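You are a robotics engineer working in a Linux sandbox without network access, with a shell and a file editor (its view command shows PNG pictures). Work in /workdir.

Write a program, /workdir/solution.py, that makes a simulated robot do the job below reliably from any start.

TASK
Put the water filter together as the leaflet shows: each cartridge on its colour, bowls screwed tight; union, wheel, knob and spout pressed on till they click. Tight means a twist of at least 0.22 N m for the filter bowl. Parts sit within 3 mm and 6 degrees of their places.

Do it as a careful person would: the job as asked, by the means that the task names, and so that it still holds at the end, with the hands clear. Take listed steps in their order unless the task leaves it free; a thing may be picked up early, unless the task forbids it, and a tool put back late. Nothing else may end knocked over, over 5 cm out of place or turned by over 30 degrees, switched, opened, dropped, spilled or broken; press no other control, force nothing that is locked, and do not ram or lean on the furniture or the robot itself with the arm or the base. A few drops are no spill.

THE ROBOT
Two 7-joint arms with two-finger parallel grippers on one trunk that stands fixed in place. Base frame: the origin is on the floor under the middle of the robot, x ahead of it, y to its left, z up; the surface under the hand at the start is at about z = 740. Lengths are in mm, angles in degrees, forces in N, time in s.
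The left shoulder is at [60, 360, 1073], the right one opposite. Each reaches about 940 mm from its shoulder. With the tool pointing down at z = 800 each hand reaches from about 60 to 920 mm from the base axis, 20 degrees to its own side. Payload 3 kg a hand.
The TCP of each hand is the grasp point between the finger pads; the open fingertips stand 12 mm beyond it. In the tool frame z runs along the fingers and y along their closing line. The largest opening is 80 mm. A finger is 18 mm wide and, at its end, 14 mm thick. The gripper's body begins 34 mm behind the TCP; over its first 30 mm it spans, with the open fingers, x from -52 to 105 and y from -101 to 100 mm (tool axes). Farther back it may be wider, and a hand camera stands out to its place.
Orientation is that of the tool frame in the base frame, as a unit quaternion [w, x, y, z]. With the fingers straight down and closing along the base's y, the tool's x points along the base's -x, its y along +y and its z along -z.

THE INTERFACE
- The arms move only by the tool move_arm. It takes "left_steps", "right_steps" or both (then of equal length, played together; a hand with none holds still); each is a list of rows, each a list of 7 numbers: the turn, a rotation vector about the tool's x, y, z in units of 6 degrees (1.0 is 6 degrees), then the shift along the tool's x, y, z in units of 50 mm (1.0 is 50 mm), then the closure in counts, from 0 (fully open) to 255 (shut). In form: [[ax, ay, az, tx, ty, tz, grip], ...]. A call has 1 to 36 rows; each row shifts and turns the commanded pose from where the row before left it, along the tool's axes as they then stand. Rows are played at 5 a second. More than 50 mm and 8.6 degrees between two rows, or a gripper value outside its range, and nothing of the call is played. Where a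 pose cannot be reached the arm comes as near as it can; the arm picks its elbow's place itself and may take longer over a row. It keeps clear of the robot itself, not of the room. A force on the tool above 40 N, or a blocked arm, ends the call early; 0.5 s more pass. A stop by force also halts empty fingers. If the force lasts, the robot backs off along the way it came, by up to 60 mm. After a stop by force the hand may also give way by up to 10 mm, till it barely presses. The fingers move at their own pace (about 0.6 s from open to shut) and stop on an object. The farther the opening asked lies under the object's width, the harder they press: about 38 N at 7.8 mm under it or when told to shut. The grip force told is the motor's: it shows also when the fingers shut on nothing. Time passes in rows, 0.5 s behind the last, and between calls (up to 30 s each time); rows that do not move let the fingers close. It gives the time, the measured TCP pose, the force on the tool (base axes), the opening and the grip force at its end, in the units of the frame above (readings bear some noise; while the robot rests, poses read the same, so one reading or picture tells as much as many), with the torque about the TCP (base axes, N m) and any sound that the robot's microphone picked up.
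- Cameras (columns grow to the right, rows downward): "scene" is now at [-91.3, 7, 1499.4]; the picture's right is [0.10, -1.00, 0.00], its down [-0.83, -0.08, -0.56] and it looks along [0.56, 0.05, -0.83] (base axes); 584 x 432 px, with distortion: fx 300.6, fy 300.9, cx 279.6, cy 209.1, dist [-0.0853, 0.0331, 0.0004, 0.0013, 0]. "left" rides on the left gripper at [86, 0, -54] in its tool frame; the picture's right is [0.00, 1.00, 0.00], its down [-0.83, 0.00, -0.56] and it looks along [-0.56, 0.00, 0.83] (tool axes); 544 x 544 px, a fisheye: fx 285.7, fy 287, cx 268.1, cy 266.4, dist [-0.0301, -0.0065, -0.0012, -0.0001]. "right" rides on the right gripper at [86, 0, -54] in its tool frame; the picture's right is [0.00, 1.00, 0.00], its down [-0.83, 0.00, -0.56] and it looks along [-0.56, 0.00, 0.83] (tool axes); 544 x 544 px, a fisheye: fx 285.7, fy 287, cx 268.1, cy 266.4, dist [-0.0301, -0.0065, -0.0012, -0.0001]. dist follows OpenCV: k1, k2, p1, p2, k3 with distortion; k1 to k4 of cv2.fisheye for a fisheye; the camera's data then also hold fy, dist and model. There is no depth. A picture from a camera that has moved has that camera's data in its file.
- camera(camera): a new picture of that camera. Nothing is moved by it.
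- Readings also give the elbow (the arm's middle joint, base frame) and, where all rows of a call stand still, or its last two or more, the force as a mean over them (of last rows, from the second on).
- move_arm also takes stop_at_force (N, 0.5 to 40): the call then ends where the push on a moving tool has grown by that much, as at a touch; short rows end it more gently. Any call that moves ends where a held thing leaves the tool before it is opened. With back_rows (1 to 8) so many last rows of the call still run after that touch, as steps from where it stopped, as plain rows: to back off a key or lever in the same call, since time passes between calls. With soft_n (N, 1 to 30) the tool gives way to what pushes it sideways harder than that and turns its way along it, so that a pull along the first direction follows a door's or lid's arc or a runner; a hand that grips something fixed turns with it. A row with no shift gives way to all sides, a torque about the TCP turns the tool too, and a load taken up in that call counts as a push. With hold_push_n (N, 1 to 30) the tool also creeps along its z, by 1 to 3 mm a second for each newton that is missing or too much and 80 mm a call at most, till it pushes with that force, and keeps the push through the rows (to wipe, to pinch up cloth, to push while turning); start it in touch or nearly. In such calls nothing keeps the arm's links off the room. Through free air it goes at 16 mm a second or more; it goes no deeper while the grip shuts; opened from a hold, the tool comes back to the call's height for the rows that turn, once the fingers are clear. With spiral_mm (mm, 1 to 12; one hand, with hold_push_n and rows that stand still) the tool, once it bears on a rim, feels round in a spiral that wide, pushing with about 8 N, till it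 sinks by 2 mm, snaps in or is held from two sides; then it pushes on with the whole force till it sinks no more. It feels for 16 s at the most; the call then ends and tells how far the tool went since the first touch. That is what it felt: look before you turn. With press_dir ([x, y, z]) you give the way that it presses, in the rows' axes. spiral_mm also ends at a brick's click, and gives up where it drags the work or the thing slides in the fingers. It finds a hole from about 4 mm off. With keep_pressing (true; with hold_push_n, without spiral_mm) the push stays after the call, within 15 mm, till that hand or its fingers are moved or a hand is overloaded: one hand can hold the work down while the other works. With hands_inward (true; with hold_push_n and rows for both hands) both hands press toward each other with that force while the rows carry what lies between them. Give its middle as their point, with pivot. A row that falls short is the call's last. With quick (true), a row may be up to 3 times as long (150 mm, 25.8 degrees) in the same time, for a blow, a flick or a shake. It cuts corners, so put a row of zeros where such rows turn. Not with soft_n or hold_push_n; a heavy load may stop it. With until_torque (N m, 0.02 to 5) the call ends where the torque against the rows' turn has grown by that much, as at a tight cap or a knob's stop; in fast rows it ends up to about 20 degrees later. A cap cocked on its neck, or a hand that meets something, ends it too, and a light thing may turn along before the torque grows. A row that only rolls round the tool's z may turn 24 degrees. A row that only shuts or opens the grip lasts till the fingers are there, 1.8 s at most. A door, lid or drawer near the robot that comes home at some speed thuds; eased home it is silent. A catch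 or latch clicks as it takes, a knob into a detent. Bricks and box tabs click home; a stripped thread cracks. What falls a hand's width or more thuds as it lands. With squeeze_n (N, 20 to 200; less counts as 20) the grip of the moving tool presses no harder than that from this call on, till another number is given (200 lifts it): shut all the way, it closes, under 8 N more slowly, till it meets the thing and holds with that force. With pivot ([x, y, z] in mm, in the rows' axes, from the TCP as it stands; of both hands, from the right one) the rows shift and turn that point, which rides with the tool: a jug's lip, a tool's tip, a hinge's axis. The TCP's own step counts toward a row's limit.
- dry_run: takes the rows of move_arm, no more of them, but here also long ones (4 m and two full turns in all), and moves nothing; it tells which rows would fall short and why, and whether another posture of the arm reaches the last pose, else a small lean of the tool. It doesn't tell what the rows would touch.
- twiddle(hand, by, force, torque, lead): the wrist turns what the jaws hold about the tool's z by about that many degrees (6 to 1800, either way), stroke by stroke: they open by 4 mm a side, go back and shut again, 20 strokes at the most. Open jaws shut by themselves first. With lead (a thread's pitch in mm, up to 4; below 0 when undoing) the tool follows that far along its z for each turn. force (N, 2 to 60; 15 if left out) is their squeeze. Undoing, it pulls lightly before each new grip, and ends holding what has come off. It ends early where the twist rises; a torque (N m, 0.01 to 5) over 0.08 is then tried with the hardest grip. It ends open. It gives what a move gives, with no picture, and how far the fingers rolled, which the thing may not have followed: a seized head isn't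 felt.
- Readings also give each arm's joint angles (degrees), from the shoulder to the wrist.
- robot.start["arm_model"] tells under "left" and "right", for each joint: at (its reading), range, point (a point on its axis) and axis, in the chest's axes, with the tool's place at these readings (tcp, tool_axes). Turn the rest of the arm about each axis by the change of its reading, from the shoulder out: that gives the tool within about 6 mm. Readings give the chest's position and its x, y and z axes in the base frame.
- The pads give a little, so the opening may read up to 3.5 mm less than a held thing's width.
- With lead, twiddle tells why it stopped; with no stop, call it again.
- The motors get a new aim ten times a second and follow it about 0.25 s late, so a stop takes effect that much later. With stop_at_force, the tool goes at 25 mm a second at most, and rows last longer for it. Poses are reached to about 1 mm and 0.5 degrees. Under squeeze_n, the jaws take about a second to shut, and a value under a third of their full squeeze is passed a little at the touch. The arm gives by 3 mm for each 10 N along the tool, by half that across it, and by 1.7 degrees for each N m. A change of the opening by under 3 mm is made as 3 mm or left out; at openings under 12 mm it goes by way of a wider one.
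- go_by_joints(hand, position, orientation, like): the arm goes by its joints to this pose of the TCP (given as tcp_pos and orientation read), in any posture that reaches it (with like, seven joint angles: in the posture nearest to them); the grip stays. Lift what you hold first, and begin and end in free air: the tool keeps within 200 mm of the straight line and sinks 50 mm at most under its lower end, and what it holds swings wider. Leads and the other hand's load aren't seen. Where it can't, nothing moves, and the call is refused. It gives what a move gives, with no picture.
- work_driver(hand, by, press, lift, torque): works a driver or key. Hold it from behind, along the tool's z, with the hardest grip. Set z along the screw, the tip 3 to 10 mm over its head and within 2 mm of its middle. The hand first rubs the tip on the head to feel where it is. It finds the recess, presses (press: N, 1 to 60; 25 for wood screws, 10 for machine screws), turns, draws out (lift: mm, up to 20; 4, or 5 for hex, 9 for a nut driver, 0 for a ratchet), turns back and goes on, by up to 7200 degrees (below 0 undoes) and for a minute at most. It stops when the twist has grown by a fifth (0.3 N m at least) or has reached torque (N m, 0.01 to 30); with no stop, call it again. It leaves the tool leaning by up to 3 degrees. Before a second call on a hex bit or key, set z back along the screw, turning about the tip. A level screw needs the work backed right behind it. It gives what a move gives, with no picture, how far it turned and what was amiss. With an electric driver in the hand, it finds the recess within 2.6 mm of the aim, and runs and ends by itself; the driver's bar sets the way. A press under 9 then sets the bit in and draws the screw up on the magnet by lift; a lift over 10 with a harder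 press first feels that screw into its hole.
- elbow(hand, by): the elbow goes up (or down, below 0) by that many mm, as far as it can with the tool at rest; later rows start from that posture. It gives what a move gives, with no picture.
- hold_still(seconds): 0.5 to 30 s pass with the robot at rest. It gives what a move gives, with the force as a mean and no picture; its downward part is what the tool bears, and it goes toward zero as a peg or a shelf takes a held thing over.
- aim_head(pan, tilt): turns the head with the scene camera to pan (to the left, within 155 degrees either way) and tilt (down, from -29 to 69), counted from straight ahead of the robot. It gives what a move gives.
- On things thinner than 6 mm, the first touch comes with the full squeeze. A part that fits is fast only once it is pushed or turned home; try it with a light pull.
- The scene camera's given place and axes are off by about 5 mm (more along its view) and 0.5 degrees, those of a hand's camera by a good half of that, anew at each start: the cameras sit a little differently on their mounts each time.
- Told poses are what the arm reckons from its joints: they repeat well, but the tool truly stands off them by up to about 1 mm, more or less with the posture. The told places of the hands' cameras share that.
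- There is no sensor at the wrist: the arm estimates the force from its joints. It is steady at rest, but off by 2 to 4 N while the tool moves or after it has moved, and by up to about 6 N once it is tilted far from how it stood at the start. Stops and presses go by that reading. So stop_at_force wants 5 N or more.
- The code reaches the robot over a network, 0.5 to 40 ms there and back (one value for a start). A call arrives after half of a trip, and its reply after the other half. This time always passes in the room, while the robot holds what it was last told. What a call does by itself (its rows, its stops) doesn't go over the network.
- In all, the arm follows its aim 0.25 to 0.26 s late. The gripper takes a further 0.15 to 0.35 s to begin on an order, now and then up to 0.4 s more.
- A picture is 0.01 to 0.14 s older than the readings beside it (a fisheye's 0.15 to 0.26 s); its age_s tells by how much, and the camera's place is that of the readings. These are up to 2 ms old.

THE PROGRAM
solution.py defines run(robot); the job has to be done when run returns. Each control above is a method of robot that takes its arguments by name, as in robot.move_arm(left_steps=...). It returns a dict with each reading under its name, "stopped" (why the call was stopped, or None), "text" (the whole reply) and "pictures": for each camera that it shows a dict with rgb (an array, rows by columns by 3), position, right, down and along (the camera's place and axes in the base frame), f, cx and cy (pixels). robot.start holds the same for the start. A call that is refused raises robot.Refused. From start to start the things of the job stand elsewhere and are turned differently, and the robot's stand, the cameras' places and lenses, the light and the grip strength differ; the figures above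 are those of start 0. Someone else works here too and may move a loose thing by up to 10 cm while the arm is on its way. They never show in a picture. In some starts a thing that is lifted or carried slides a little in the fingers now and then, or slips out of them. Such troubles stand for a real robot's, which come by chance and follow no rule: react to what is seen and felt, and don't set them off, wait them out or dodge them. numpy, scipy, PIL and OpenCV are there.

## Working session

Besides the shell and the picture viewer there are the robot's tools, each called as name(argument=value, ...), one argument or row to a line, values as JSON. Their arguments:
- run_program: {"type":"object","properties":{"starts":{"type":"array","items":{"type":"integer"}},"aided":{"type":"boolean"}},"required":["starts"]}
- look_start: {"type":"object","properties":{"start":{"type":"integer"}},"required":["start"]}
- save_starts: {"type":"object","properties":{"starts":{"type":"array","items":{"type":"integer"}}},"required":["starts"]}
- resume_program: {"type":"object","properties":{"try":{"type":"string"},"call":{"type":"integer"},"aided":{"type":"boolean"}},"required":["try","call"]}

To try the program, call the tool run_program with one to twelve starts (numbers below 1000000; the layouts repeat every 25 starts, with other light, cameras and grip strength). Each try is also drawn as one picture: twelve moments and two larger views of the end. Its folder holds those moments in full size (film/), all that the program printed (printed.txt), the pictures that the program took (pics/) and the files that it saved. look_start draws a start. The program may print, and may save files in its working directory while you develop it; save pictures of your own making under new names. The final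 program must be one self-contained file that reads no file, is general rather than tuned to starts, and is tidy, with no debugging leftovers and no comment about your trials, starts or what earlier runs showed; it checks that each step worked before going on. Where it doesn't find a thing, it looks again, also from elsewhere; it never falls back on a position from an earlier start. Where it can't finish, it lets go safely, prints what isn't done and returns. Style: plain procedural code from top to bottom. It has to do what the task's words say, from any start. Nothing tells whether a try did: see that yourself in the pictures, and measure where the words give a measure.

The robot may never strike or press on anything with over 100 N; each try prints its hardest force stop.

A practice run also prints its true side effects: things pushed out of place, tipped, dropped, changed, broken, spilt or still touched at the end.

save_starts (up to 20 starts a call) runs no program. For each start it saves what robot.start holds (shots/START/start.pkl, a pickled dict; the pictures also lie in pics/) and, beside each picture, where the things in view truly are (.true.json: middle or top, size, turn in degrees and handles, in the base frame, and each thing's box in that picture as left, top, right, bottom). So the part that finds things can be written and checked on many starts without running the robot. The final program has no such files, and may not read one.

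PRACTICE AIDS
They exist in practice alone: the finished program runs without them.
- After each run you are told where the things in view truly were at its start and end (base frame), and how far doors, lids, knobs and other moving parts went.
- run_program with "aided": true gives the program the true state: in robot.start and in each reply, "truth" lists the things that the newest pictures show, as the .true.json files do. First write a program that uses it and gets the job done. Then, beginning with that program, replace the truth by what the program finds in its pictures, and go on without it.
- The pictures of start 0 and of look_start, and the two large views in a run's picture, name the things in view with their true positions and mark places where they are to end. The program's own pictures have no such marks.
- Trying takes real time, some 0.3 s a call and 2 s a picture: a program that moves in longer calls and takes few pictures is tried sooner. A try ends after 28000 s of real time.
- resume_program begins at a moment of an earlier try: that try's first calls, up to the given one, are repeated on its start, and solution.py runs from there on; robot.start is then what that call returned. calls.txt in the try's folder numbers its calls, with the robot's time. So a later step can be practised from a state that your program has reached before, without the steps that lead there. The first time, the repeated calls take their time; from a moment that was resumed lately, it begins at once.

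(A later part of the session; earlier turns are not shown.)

View /workdir/pics/sheet0.png

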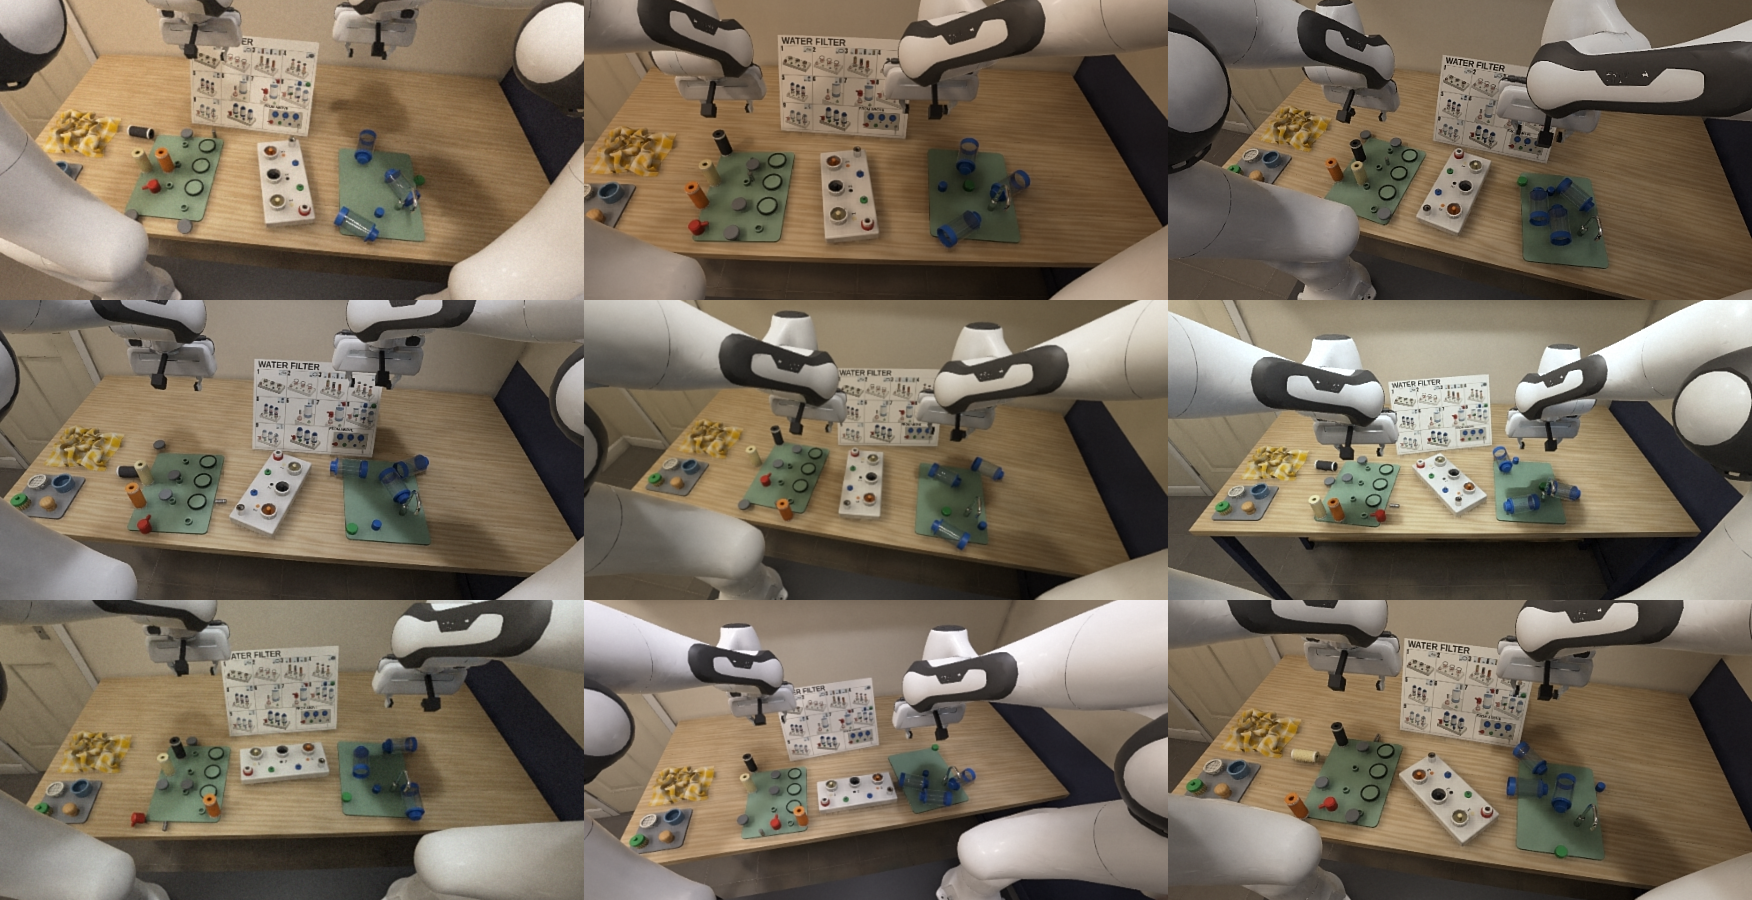

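```bash
mkdir -p /workdir/dev; cd /workdir; cat > dev/geo.py <<'E'
import numpy as np, cv2, json, pickle
from scipy.spatial.transform import Rotation as Rot
from PIL import Image
def loadpic(path):
    p=json.load(open(path.replace('.png','.json')))
    p={k:(np.array(v) if isinstance(v,list) else v) for k,v in p.items()}
    p['rgb']=np.array(Image.open(path).convert('RGB'))
    return p
def axes(p): return np.array([p['right'],p['down'],p['along']],float)
def project(p,P):
    P=np.asarray(P,float); c=(P-p['position'])@axes(p).T
    d=p['dist']
    if p['model']=='fisheye':
        r=np.hypot(c[...,0],c[...,1])+1e-9; t=np.arctan2(r,c[...,2]); t2=t*t
        s=t*(1+t2*(d[0]+t2*(d[1]+t2*(d[2]+t2*d[3]))))/r
        x,y=c[...,0]*s,c[...,1]*s
    else:
        a,b=c[...,0]/c[...,2],c[...,1]/c[...,2]; r2=a*a+b*b
        k=1+r2*(d[0]+r2*(d[1]+r2*d[4]))
        x=a*k+2*d[2]*a*b+d[3]*(r2+2*a*a); y=b*k+d[2]*(r2+2*b*b)+2*d[3]*a*b
    return np.stack([x*p['f']+p['cx'],y*p['fy']+p['cy']],-1)
def rays(p,uv):
    uv=np.asarray(uv,float); x=(uv[...,0]-p['cx'])/p['f']; y=(uv[...,1]-p['cy'])/p['fy']; d=p['dist']
    if p['model']=='fisheye':
        td=np.hypot(x,y)+1e-9; t=td.copy()
        for _ in range(10):
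            t2=t*t; t=td/(1+t2*(d[0]+t2*(d[1]+t2*(d[2]+t2*d[3]))))
        c=np.stack([x/td*np.sin(t),y/td*np.sin(t),np.cos(t)],-1)
    else:
        a,b=x.copy(),y.copy()
        for _ in range(10):
            r2=a*a+b*b; k=1+r2*(d[0]+r2*(d[1]+r2*d[4]))
            a,b=(x-2*d[2]*a*b-d[3]*(r2+2*a*a))/k,(y-d[2]*(r2+2*b*b)-2*d[3]*a*b)/k
        c=np.stack([a,b,np.ones_like(a)],-1); c/=np.linalg.norm(c,axis=-1,keepdims=True)
    return c@axes(p)
def onplane(p,uv,z):
    r=rays(p,uv); return p['position']+r*((z-p['position'][2])/r[...,2])[...,None]
def planeview(p,o,u,v,w,h,res):
    a,b=np.meshgrid(np.arange(0,w,res),np.arange(0,h,res))
    P=np.array(o)+a[...,None]*np.array(u)+b[...,None]*np.array(v)
    uv=project(p,P).astype(np.float32)
    return cv2.remap(p['rgb'],uv[...,0],uv[...,1],cv2.INTER_CUBIC)
def tri(pairs):
    A=np.zeros((3,3));b=np.zeros(3)
    for p,uv in pairs:
        r=rays(p,np.array(uv,float));M=np.eye(3)-np.outer(r,r);A+=M;b+=M@p['position']
    return np.linalg.solve(A,b)
E
python3 -c "
import sys; sys.path.insert(0,'dev')
from geo import *
s=loadpic('shots/0/pics/000_scene.png'); l=loadpic('shots/0/pics/000_left.png')
print(onplane(s,[[191,133],[309,135]],740))
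print(tri([(s,(319,42+20)),(l,(35,392))]), tri([(s,(309,155)),(l,(82,198))]), tri([(s,(191,153)),(l,(360,193))]))
"

```

```text
[[728.11350532 418.92281402 740.        ]
 [756.47389781 -19.71961442 740.        ]]
[ 792.12651584  -28.55201101 1003.01651341] [641.16230818 -21.26744115 749.08044316] [660.61798435 412.49602031 703.85740441]
```

```bash
cd /workdir; cat > dev/base0.py <<'E'
import numpy as np, cv2, time, os
from scipy.spatial.transform import Rotation as Rot
S={}
def upd(r):
    S['r']=r; return r
def pose(h):
    r=S['r']; q=r[h+'_orientation']
    return np.array(r[h+'_tcp_pos'],float), Rot.from_quat([q[1],q[2],q[3],q[0]]).as_matrix()
def rz(a): return Rot.from_euler('z',a,degrees=True).as_matrix()
def ry(a): return Rot.from_euler('y',a,degrees=True).as_matrix()
def rx(a): return Rot.from_euler('x',a,degrees=True).as_matrix()
DOWN=np.diag([-1.,1,-1])
def rows_to(p0,R0,p1,R1,grip,mm=40,deg=8):
    rv=Rot.from_matrix(R0.T@R1).as_rotvec(degrees=True)
    n=max(1,int(np.ceil(max(np.linalg.norm(p1-p0)/mm,np.linalg.norm(rv)/deg))))
    rows=[];R=R0
    for i in range(n):
        t=R.T@(p1-p0)/n
        rows.append([*(rv/n/6),*(t/50),grip])
        R=R@Rot.from_rotvec(rv/n,degrees=True).as_matrix()
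    return [[float(x) for x in r] for r in rows]
def go(h,p1,R1,grip=0,mm=40,deg=8,**kw):
    p0,R0=pose(h); p1=np.array(p1,float)
    rows=rows_to(p0,R0,p1,R1,grip,mm,deg)
    for i in range(0,len(rows),36):
        r=upd(S['robot'].move_arm(**{h+'_steps':rows[i:i+36]},**kw))
    p,R=pose(h)
    print('go',h,p1.round(1),'err',(p-p1).round(1),Rot.from_matrix(R1.T@R).as_rotvec(degrees=True).round(2),r['stopped'],r['time_s'],list(r['pictures']),r[h+'_wrist_force'],r[h+'_joint angles'])
    return r
CAM=np.array([86,0,-54.])
def camgo(h,c,R,**kw): return go(h,np.array(c)-R@CAM,R,**kw)
E
cat dev/base0.py > solution.py; cat >> solution.py <<'E'
def run(robot):
    S['robot']=robot; upd(robot.start)
    print(os.getcwd(), os.path.exists('/workdir/dev/geo.py'))
    r=go('right',[500,-400,1060],DOWN)
    print(r['text'])
    R=ry(-27)@DOWN
    n=np.array([-.87,0,.48]); up=np.array([.48,0,.87])
    for v,ys in ((200,(320,220,120,30)),(120,(30,120,220,320)),(50,(320,220,120,30))):
        for y in ys:
            c=np.array([645,y,745])+up*v+n*170
            camgo('left',c,R)
            r=robot.camera(camera='left')
    print(r['text'])
    R=ry(34)@DOWN
    go('left',[450,100,1000],DOWN)
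    for c in ([350,30,940],[440,46,940],[530,66,940],[380,330,930],[480,330,930],[380,440,930],[550,400,950]):
        camgo('left',np.array(c)-[90,0,0],DOWN); robot.camera(camera='left')
    go('left',[450,350,1050],DOWN)
    for c in ([300,-170,930],[380,-290,930],[450,-320,930],[560,-220,930]):
        camgo('right',np.array(c)-[90,0,0],DOWN); robot.camera(camera='right')
E
```

```text
(no output)
```

run_program(
  starts=[0],
  aided=true,
)

```text
start 0: the program ran to its end; ended at 38 s after 49 calls; force stops 0; side effects: purifier bowl2 on the floor; picture: runs/004_start0/film.png
truly, at the start (base frame, mm): filter base middle [435.0, 46.0, 770.0], turned 13.0 degrees; bowl seal middle [380.0, 313.0, 758.0], turned -90.0 degrees; sediment cartridge middle [439.0, 487.0, 790.0], turned 30.0 degrees; centring disc middle [264.0, 472.0, 751.0], turned 90.0 degrees; bowl seal middle [465.0, 313.0, 758.0], turned -90.0 degrees; carbon cartridge middle [589.0, 564.0, 759.0], turned -6.0 degrees; centring disc middle [253.0, 306.0, 751.0], turned 121.0 degrees; bowl seal middle [550.0, 313.0, 758.0], turned -90.0 degrees; mineral cartridge middle [446.0, 415.0, 790.0], turned 8.0 degrees; centring disc middle [593.0, 395.0, 759.0], turned 167.0 degrees; inlet strainer middle [608.0, 303.0, 756.0], turned 114.0 degrees; filter bowl middle [577.0, -206.0, 776.0], turned -103.0 degrees; filter bowl middle [435.0, -303.0, 776.0], turned 120.0 degrees; filter bowl middle [291.0, -168.0, 776.0], turned -32.0 degrees; hose union middle [364.0, 442.0, 764.0], turned -62.0 degrees; month wheel middle [483.0, -377.0, 753.0], turned 153.0 degrees
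truly, at the end (base frame, mm): filter base middle [435.0, 46.0, 770.0], turned 13.0 degrees; bowl seal middle [380.0, 313.0, 758.0], turned -90.0 degrees; sediment cartridge middle [439.0, 487.0, 790.0], turned 30.0 degrees; centring disc middle [264.0, 472.0, 751.0], turned 90.0 degrees; bowl seal middle [465.0, 313.0, 758.0], turned -90.0 degrees; carbon cartridge middle [589.0, 564.0, 759.0], turned -6.0 degrees; centring disc middle [253.0, 306.0, 751.0], turned 121.0 degrees; bowl seal middle [550.0, 313.0, 758.0], turned -90.0 degrees; mineral cartridge middle [446.0, 415.0, 790.0], turned 8.0 degrees; centring disc middle [593.0, 395.0, 759.0], turned 167.0 degrees; inlet strainer middle [608.0, 303.0, 756.0], turned 114.0 degrees; filter bowl middle [608.0, -216.0, 776.0], turned -82.0 degrees; filter bowl middle [515.0, -360.0, 777.0], turned -36.0 degrees; hose union middle [364.0, 442.0, 764.0], turned -62.0 degrees; month wheel middle [555.0, -432.0, 748.0], turned 72.0 degrees; flow knob middle [402.0, -324.0, 760.0], turned 89.0 degrees
  0.25] None 12.3 [] [-0.4, -0.7, 0.2] [-0.6, 15.0, 2.1, 134.5, -18.0, 3.7, 18.7]
go left [622.2 320.  861. ] err [-0.2  0.5  0.9] [ 0.   -0.29 -0.47] None 13.2 [] [-0.2, -0.4, -0.2] [10.8, 20.5, -10.6, 139.6, -22.9, -7.7, 25.6]
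go left [622.2 220.  861. ] err [ 0.3 -0.1 -1.2] [-0.08  0.4   0.14] None 14.4 [] [1.0, 1.4, 1.4] [34.0, 23.1, -21.6, 136.2, -17.3, -3.8, 33.5]
go left [622.2 120.  861. ] err [ 0.3 -0.4  0.7] [-0.11 -0.07  0.03] None 15.5 [] [-0.7, 0.9, 0.8] [49.9, 27.4, -27.1, 129.5, -14.1, 1.6, 42.1]
go left [622.2  30.  861. ] err [-0.6 -0.3 -0.2] [-0.22 -0.07  0.05] None 16.6 [] [0.9, 0.9, -0.5] [57.7, 32.5, -27.3, 120.2, -11.8, 8.4, 48.2]
taken
go left [ 450.  100. 1000.] err [ 1.   1.6 -0.1] [0.34 0.11 0.  ] None 18.3 [] [0.0, -0.2, -0.1] [50.4, -8.6, -16.9, 139.4, -2.8, 48.6, 35.5]
go left [346.  30. 886.] err [-0.9 -0.3  0.2] [ 0.11  0.23 -0.11] None 19.9 [] [0.2, 0.5, 1.2] [56.8, 1.0, -7.6, 149.6, 0.6, 29.4, 48.7]
go left [436.  46. 886.] err [0.9 0.2 1.3] [ 0.11 -0.11  0.11] None 21.1 [] [0.1, -0.2, -0.4] [50.7, 8.3, -10.7, 139.4, 2.9, 32.3, 37.6]
go left [526.  66. 886.] err [-0.7 -0.1 -0.4] [ 0.   -0.11  0.11] None 22.2 [] [-0.5, -0.2, -0.5] [47.6, 17.0, -15.2, 127.2, 7.4, 36.5, 27.1]
go left [376. 330. 876.] err [ 0.1 -0.1  0.3] [-0.11  0.    0.23] None 24.3 [] [-1.1, 0.6, -0.3] [27.2, -16.5, -26.8, 170.5, -17.6, 25.3, 17.1]
go left [476. 330. 876.] err [1.1 0.4 0.4] [-0.23  0.   -0.34] None 25.4 [] [-0.8, 0.9, -0.3] [33.8, 0.2, -29.7, 153.0, -0.1, 26.9, 4.6]
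go left [376. 440. 876.] err [-0.5 -0.1  0. ] [ 0.23 -0.11  0.46] None 27.0 [] [0.3, -0.9, 0.3] [18.9, -16.7, -40.0, 168.8, -24.1, 26.2, 1.7]
go left [546. 400. 896.] err [-0.1  2.3  0. ] [ 0.23  0.   -0.23] None 29.3 [] [0.1, -0.7, 0.2] [32.7, 8.4, -36.9, 139.6, 9.4, 34.1, -11.5]
go left [ 450.  350. 1050.] err [ 1.4 -2.8 -0.8] [-0.34  0.11 -0.23] None 31.6 [] [-0.6, 0.3, 0.2] [32.2, -29.5, -28.8, 148.0, -16.3, 59.6, 15.3]
go right [ 296. -170.  876.] err [-0.6  0.  -0.1] [ 0.11 -0.23  0.11] None 33.9 [] [-1.3, 0.4, -0.8] [24.2, -18.6, 19.3, 173.4, 14.0, 24.9, 30.0]
go right [ 376. -290.  876.] err [ 0.3 -0.6 -0.1] [-0.34  0.34 -0.11] None 35.2 [] [-1.1, 0.8, 1.6] [8.4, -14.0, 4.7, 169.7, 3.8, 24.5, 9.4]
go right [ 446. -320.  876.] err [0.  0.7 0.1] [ 0.34 -0.34 -0.11] None 36.9 [] [0.9, 0.5, -0.5] [4.2, -4.1, 1.9, 158.7, -0.4, 25.1, 6.4]
go right [ 556. -220.  876.] err [ 0.   0.1 -0.2] [0.11 0.34 0.11] None 38.2 [] [-1.2, -0.4, -0.4] [9.7, 13.2, 5.9, 134.2, -2.5, 33.0, 17.7]
```

View /workdir/runs/004_start0/film.png

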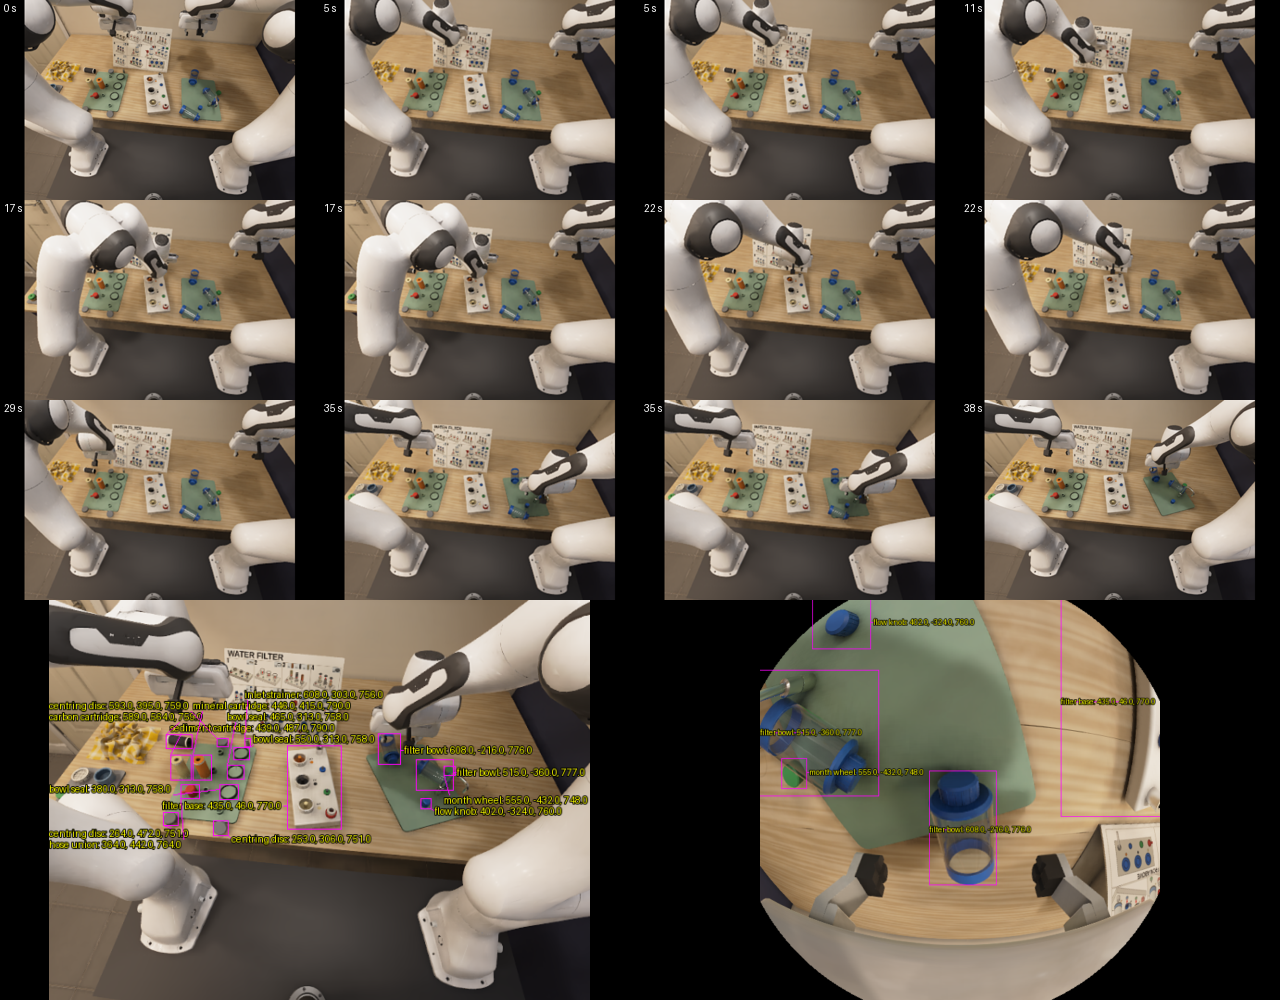

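```bash
cd /workdir/runs/004_start0; ls . pics film | head -120 | tr '\n' ' '; head -30 printed.txt | cut -c1-250; head -8 calls.txt
```

```text
.: calls.txt film film.png pics printed.txt solution.py  film: 00_0s.png 01_5s.png 02_5s.png 03_11s.png 04_17s.png 05_17s.png 06_22s.png 07_22s.png 08_29s.png 09_35s.png 10_35s.png 11_38s.png  pics: 000_left.json 000_left.png 000_right.json 000_right.png 000_scene.json 000_scene.png 003_left.json 003_left.png 006_left.json 006_left.png 008_left.json 008_left.png 010_left.json 010_left.png 012_left.json 012_left.png 014_left.json 014_left.png 017_left.json 017_left.png 019_left.json 019_left.png 021_left.json 021_left.png 023_left.json 023_left.png 025_left.json 025_left.png 028_left.json 028_left.png 031_left.json 031_left.png 033_left.json 033_left.png 036_left.json 036_left.png 038_left.json 038_left.png 040_left.json 040_left.png 042_left.json 042_left.png 045_left.json 045_left.png 048_right.json 048_right.png 051_right.json 051_right.png 053_right.json 053_right.png 055_right.json 055_right.png /workdir/runs/004_start0 True
go right [ 500. -400. 1060.] err [1.  0.2 0.3] [0.   0.   0.11] None 2.9 [] [0.5, -1.1, 1.0] [1.9, -17.4, -6.8, 139.0, -2.3, 58.2, -3.2]
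time_s: 2.9
left_tcp_pos: [607.9, 273.9, 1055.0]
left_orientation: [0.0, -0.001, 1.0, 0.0]
left_wrist_force: [0.0, 0.7, 0.0]
left_wrist_torque: [-0.2, 0.05, -0.01]
left_width: 80.0
left_grasp_force: 0.0
left_joint angles: [6.5, 2.1, 2.4, 118.4, -0.1, 59.5, 9.1]
left_elbow: [152.9, 346.1, 1386.0]
right_tcp_pos: [501.0, -399.8, 1060.3]
right_orientation: [0.0, 0.001, 1.0, 0.0]
right_wrist_force: [0.5, -1.1, 1.0]
right_wrist_torque: [0.24, -0.05, 0.04]
right_width: 80.0
right_grasp_force: 0.1
right_joint angles: [1.9, -17.4, -6.8, 139.0, -2.3, 58.2, -3.2]
right_elbow: [44.1, -370.1, 1399.0]
right joints allow a turn about the tool's z of: [130.0, -250.0]
chest position: [-0.1, 0.0, 1072.9]
chest axes: [[1.0, 0.0, 0.0001], [0.0, 1.0, 0.0], [-0.0001, 0.0, 1.0]]
head pan, tilt: [5.5, 56.0]
go left [694.2 320.  991.5] err [-0.3 -0.2  0.1] [-0.08  0.04  0.14] None 4.4 [] [0.5, -0.4, 0.5] [4.3, 11.5, -1.0, 126.3, -5.9, 15.3, 8.6]
go left [694.2 220.  991.5] err [0.1 0.6 0.4] [ 0.08 -0.07 -0.14] None 5.5 [] [-1.0, 0.9, -0.1] [15.1, 13.8, -3.2, 122.5, -15.5, 17.7, 26.0]
go left [694.2 120.  991.5] err [ 0.5 -0.2 -0.4] [-0.03  0.04 -0.11] None 6.6 [] [0.2, 0.9, 1.2] [24.6, 18.4, -3.9, 114.8, -21.6, 22.9, 39.3]
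go left [694.2  30.  991.5] err [-0.2 -0.2  1.2] [-0.03  0.04 -0.11] None 7.7 [] [-1.0, 0.5, 0.3] [31.5, 24.2, -3.4, 104.9, -23.7, 29.1, 47.4]
go left [655.8  30.  921.9] err [-0.4  0.6 -1.1] [ 0.11 -0.07 -0.03] None 8.9 [] [-0.3, 0.1, 1.5] [35.9, 26.1, -7.7, 113.5, -30.7, 19.2, 57.0]
go left [655.8 120.  921.9] err [ 0.7 -0.1  0.4] [0.03 0.04 0.11] None 10.1 [] [-0.8, -0.1, -0.1] [28.8, 20.8, -8.5, 122.8, -30.5, 13.1, 49.8]
go left [655.8 220.  921.9] err [-0.3 -1.   0.2] [ 0.05 -0.07  0.22] None 11.2 [] [-0.5, -0.1, -0.1] [17.8, 16.8, -6.9, 130.4, -27.2, 7.2, 37.6]
1 2.9 s move_arm
2 4.4 s move_arm
3 4.4 s camera
4 5.5 s move_arm
5 5.5 s camera
6 6.6 s move_arm
7 6.6 s camera
8 7.7 s move_arm
```

```bash
cd /workdir; python3 -c "
import sys; sys.path.insert(0,'dev')
from geo import *
import glob
fs=sorted(glob.glob('runs/004_start0/pics/0*_left.png'))[1:13]
W=Image.new('RGB',(4*400,3*400))
for i,f in enumerate(fs):
    im=Image.open(f).rotate(180).crop((72,140,472,540))
    W.paste(im,((i%4)*400,(i//4)*400))
W.save('pics/a.png')
"
```

```text
(no output)
```

View /workdir/pics/a.png

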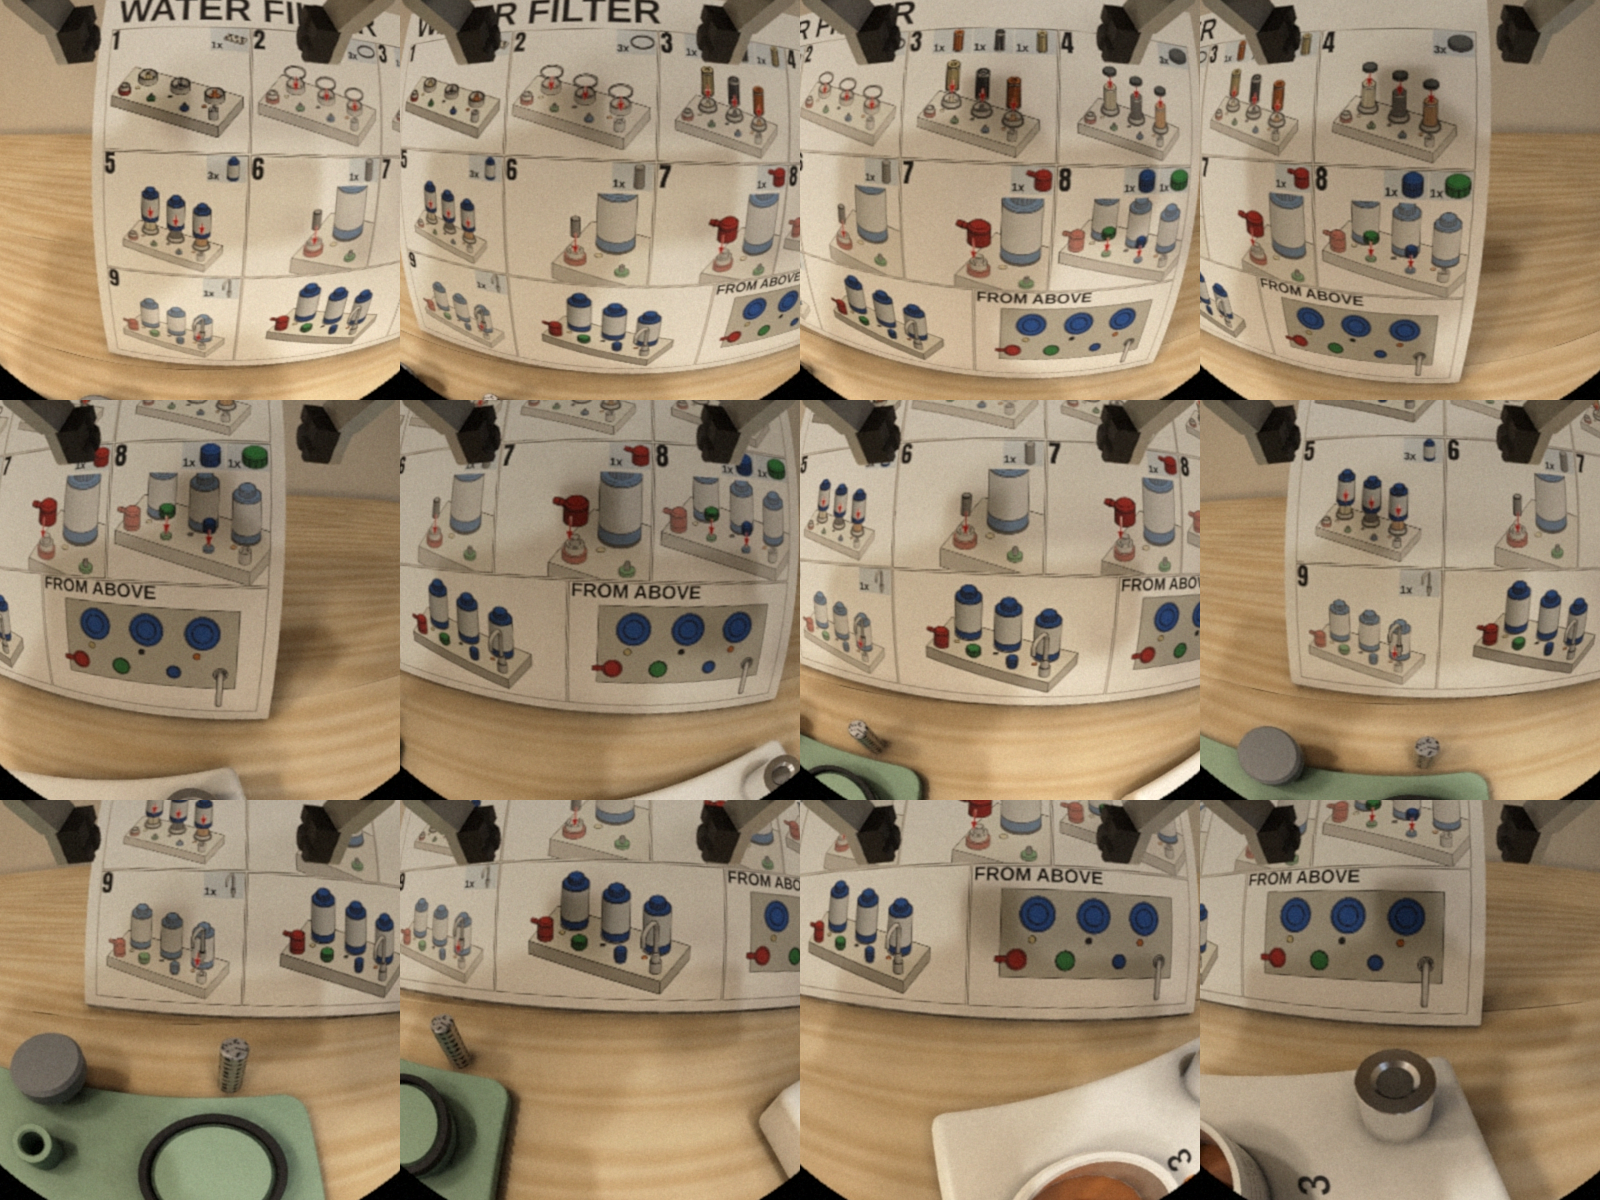

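```bash
cd /workdir; cat > dev/sheet.py <<'E'
import sys
from PIL import Image, ImageDraw
# usage: sheet.py out cols scale crop(l,t,r,b|-) files...
out,cols,sc,crop=sys.argv[1],int(sys.argv[2]),float(sys.argv[3]),sys.argv[4]
ims=[]
for f in sys.argv[5:]:
    im=Image.open(f).convert('RGB')
    if crop!='-': im=im.crop(tuple(int(x) for x in crop.split(',')))
    im=im.resize((int(im.width*sc),int(im.height*sc)),Image.LANCZOS)
    ImageDraw.Draw(im).text((3,3),f.split('/')[-1],fill=(255,255,0))
    ims.append(im)
w=max(i.width for i in ims);h=max(i.height for i in ims)
W=Image.new('RGB',(w*min(cols,len(ims)),h*((len(ims)+cols-1)//cols)))
for i,im in enumerate(ims): W.paste(im,((i%cols)*w,(i//cols)*h))
W.save(out)
E
P=runs/004_start0/pics; python3 dev/sheet.py pics/a.png 2 1.6 20,0,520,400 $P/031_left.png $P/033_left.png $P/036_left.png $P/038_left.png;  python3 dev/sheet.py pics/b.png 2 1.6 20,0,520,400 $P/042_left.png $P/045_left.png $P/048_right.png $P/051_right.png
```

```text
(no output)
```

View /workdir/pics/a.png

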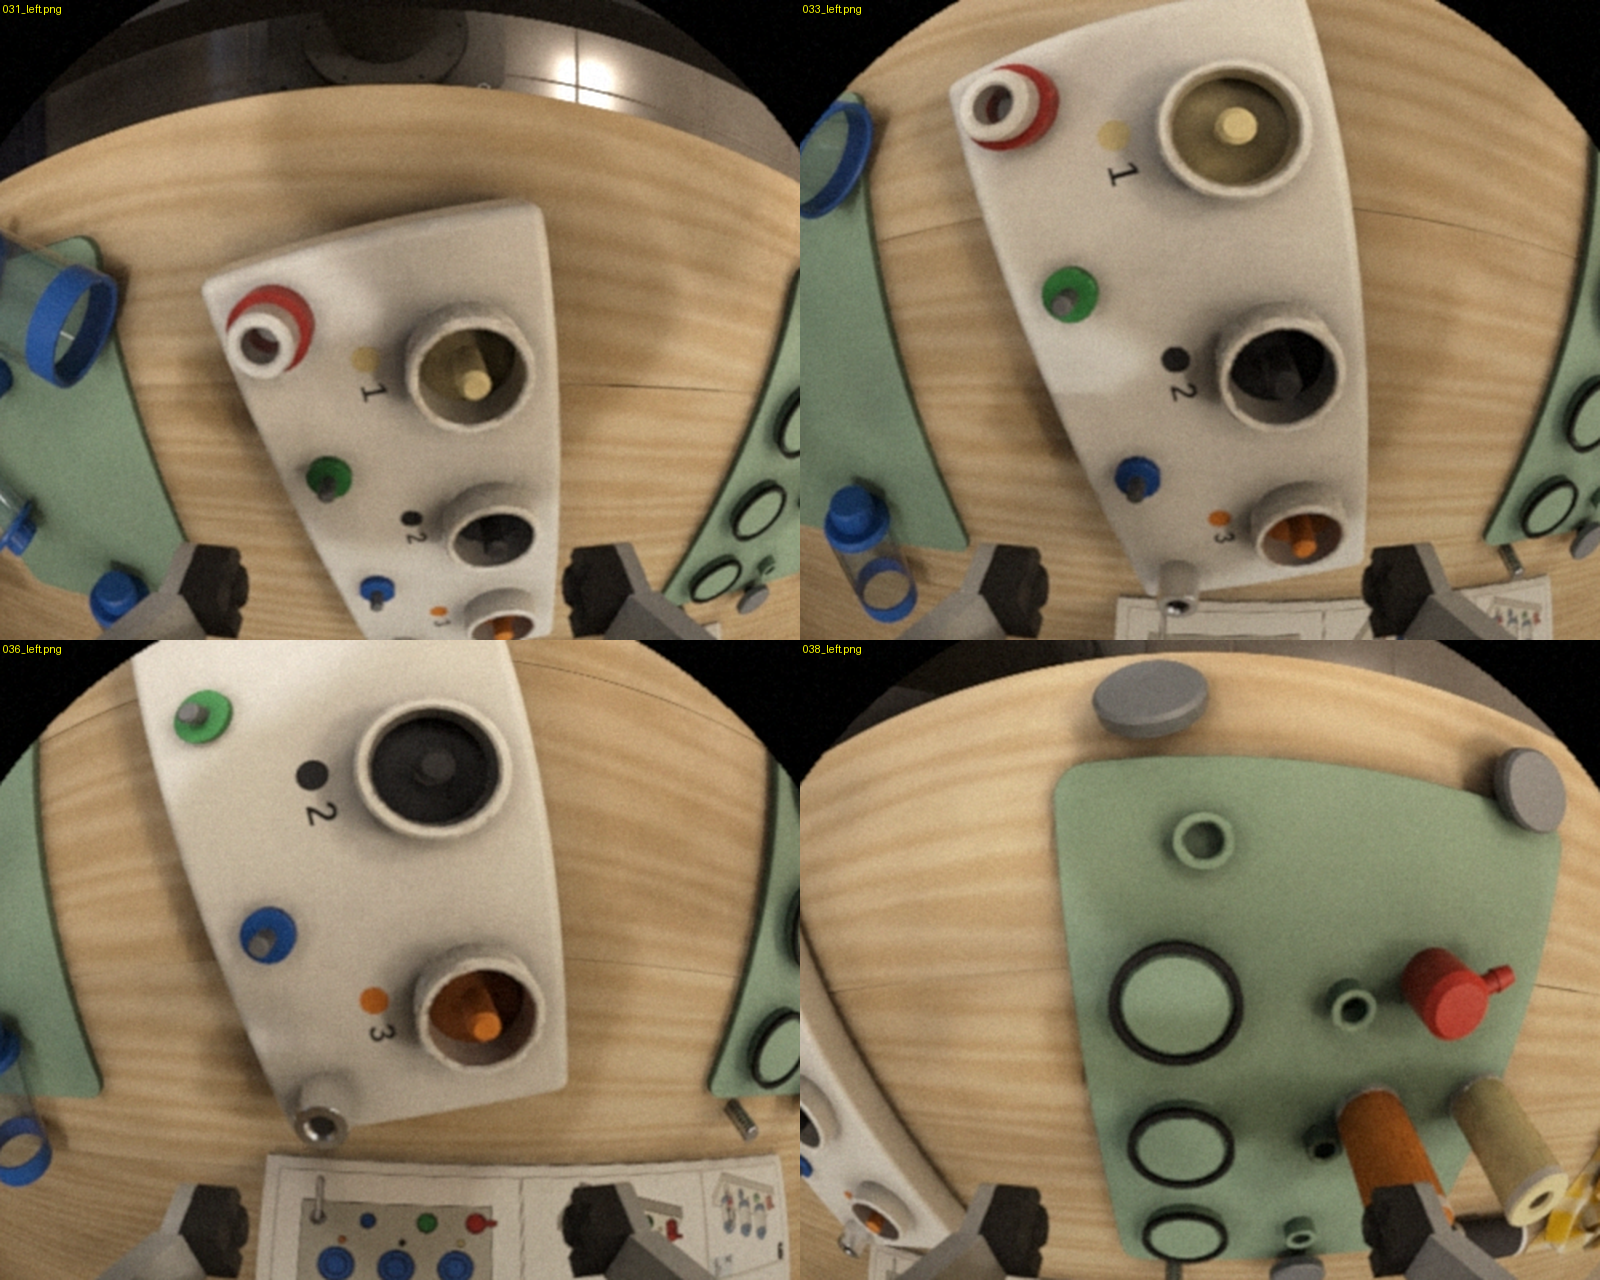

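View /workdir/pics/b.png

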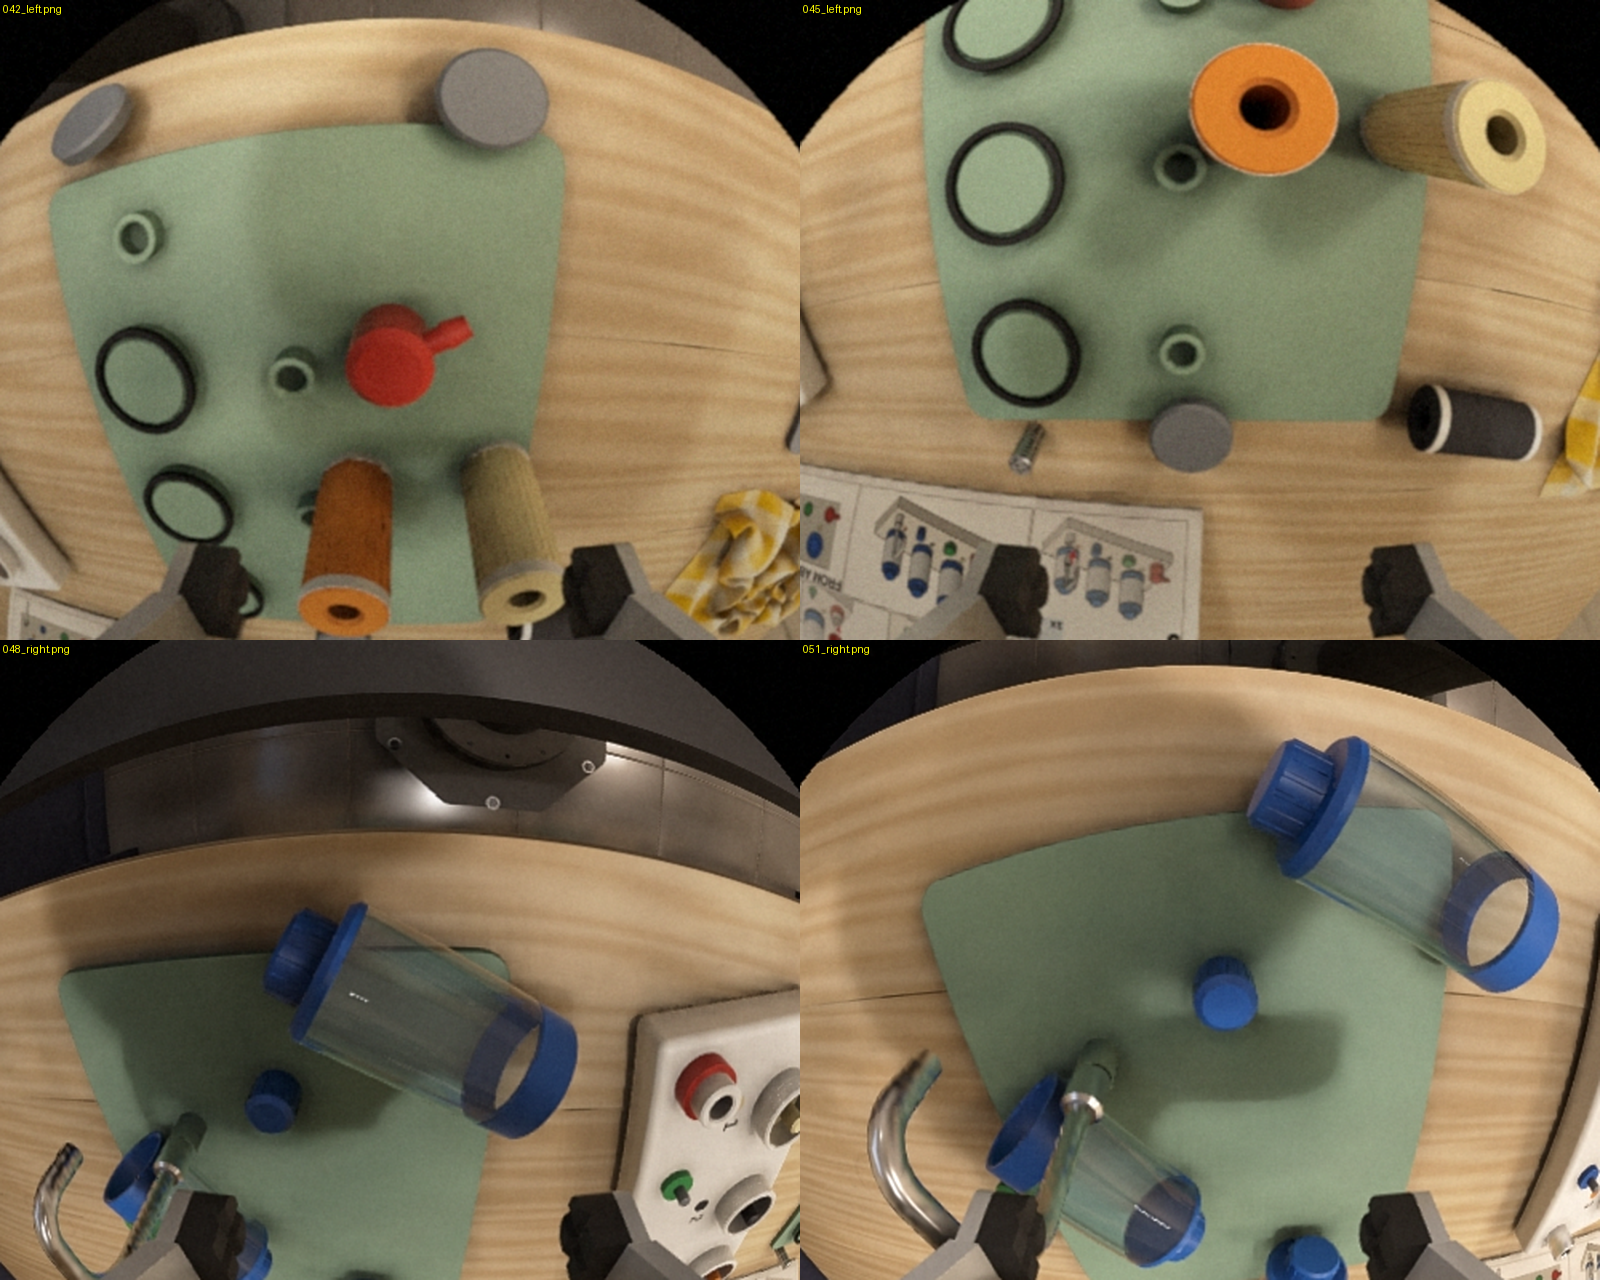

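```bash
cd /workdir
python3 -c "
import sys; sys.path.insert(0,'dev')
from geo import *
a=loadpic('runs/004_start0/pics/048_right.png'); b=loadpic('runs/004_start0/pics/051_right.png')
f=lambda x,y:(20+(x%800)/1.6,(y%640)/1.6)
for n,p,q in (('collar',(168,1168),(1082,1104)),('tip',(72,1150),(928,1058)),('foot',(192,1122),(1100,1050)),('knob',(272,1112),(1226,1003))):
    print(n,tri([(a,f(*p)),(b,f(*q))]).round(0))
"
cat dev/base0.py > solution.py; cat >> solution.py <<'E'
def look(h,T,az,el,dist,off=25):
    # camera at elevation el from target T, looking along azimuth az; target sits off degrees above the picture's middle
    d=rz(az)@np.array([np.cos(np.radians(el)),0,-np.sin(np.radians(el))])
    R=rz(az)@ry(-(56-el+off))@DOWN
    c=np.array(T)-d*dist
    camgo(h,c,R); S['robot'].camera(camera=h)
def run(robot):
    S['robot']=robot; upd(robot.start)
    go('left',[450,420,1080],DOWN)
    B=np.array([435,46,780.])
    u=rz(13)[:,0]; v=rz(13)[:,1]
    for az in (0,40,80,120):
        look('right',B,az,65,230,15)
    for az in (120,100,70):
        for s in (-100,0,80):
            look('right',B+u*s-v*20+[0,0,20],az,45,170,5)
    go('right',[430,0,1000],DOWN)
    for az in (0,-40,-80):
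        look('right',B,az,70,200,15)
    go('right',[430,-100,1050],DOWN)
    for az in (-80,-40,0):
        look('right',[400,-320,830],az,55,240,10)
    go('right',[480,-130,1080],DOWN)
    go('left',[480,250,1080],DOWN)
    # the other hand seen from several sides
    for yaw in (0,45,90):
        go('right',[480,-100,1130],rz(yaw)@DOWN)
        camgo('left',[480,250,1160],rz(-90)@ry(-50)@DOWN); robot.camera(camera='left')
        robot.camera(camera='scene')
    go('right',[480,-350,1080],DOWN)
    go('left',[480,250,1080],DOWN)
    for T,az in (([465,313,758],0),([465,313,758],60),([253,306,751],90),([264,472,751],90),([608,303,756],0),([593,395,759],20),([589,564,759],30),([589,564,759],80)):
        p,R=pose('left'); go('left',[p[0],p[1],950],R)
        look('left',T,az,48,175,0)
E
```

```text
collar [ 482. -368.  690.]
tip [ 435. -455.  716.]
foot [ 476. -364.  633.]
knob [ 421. -267.  673.]
```

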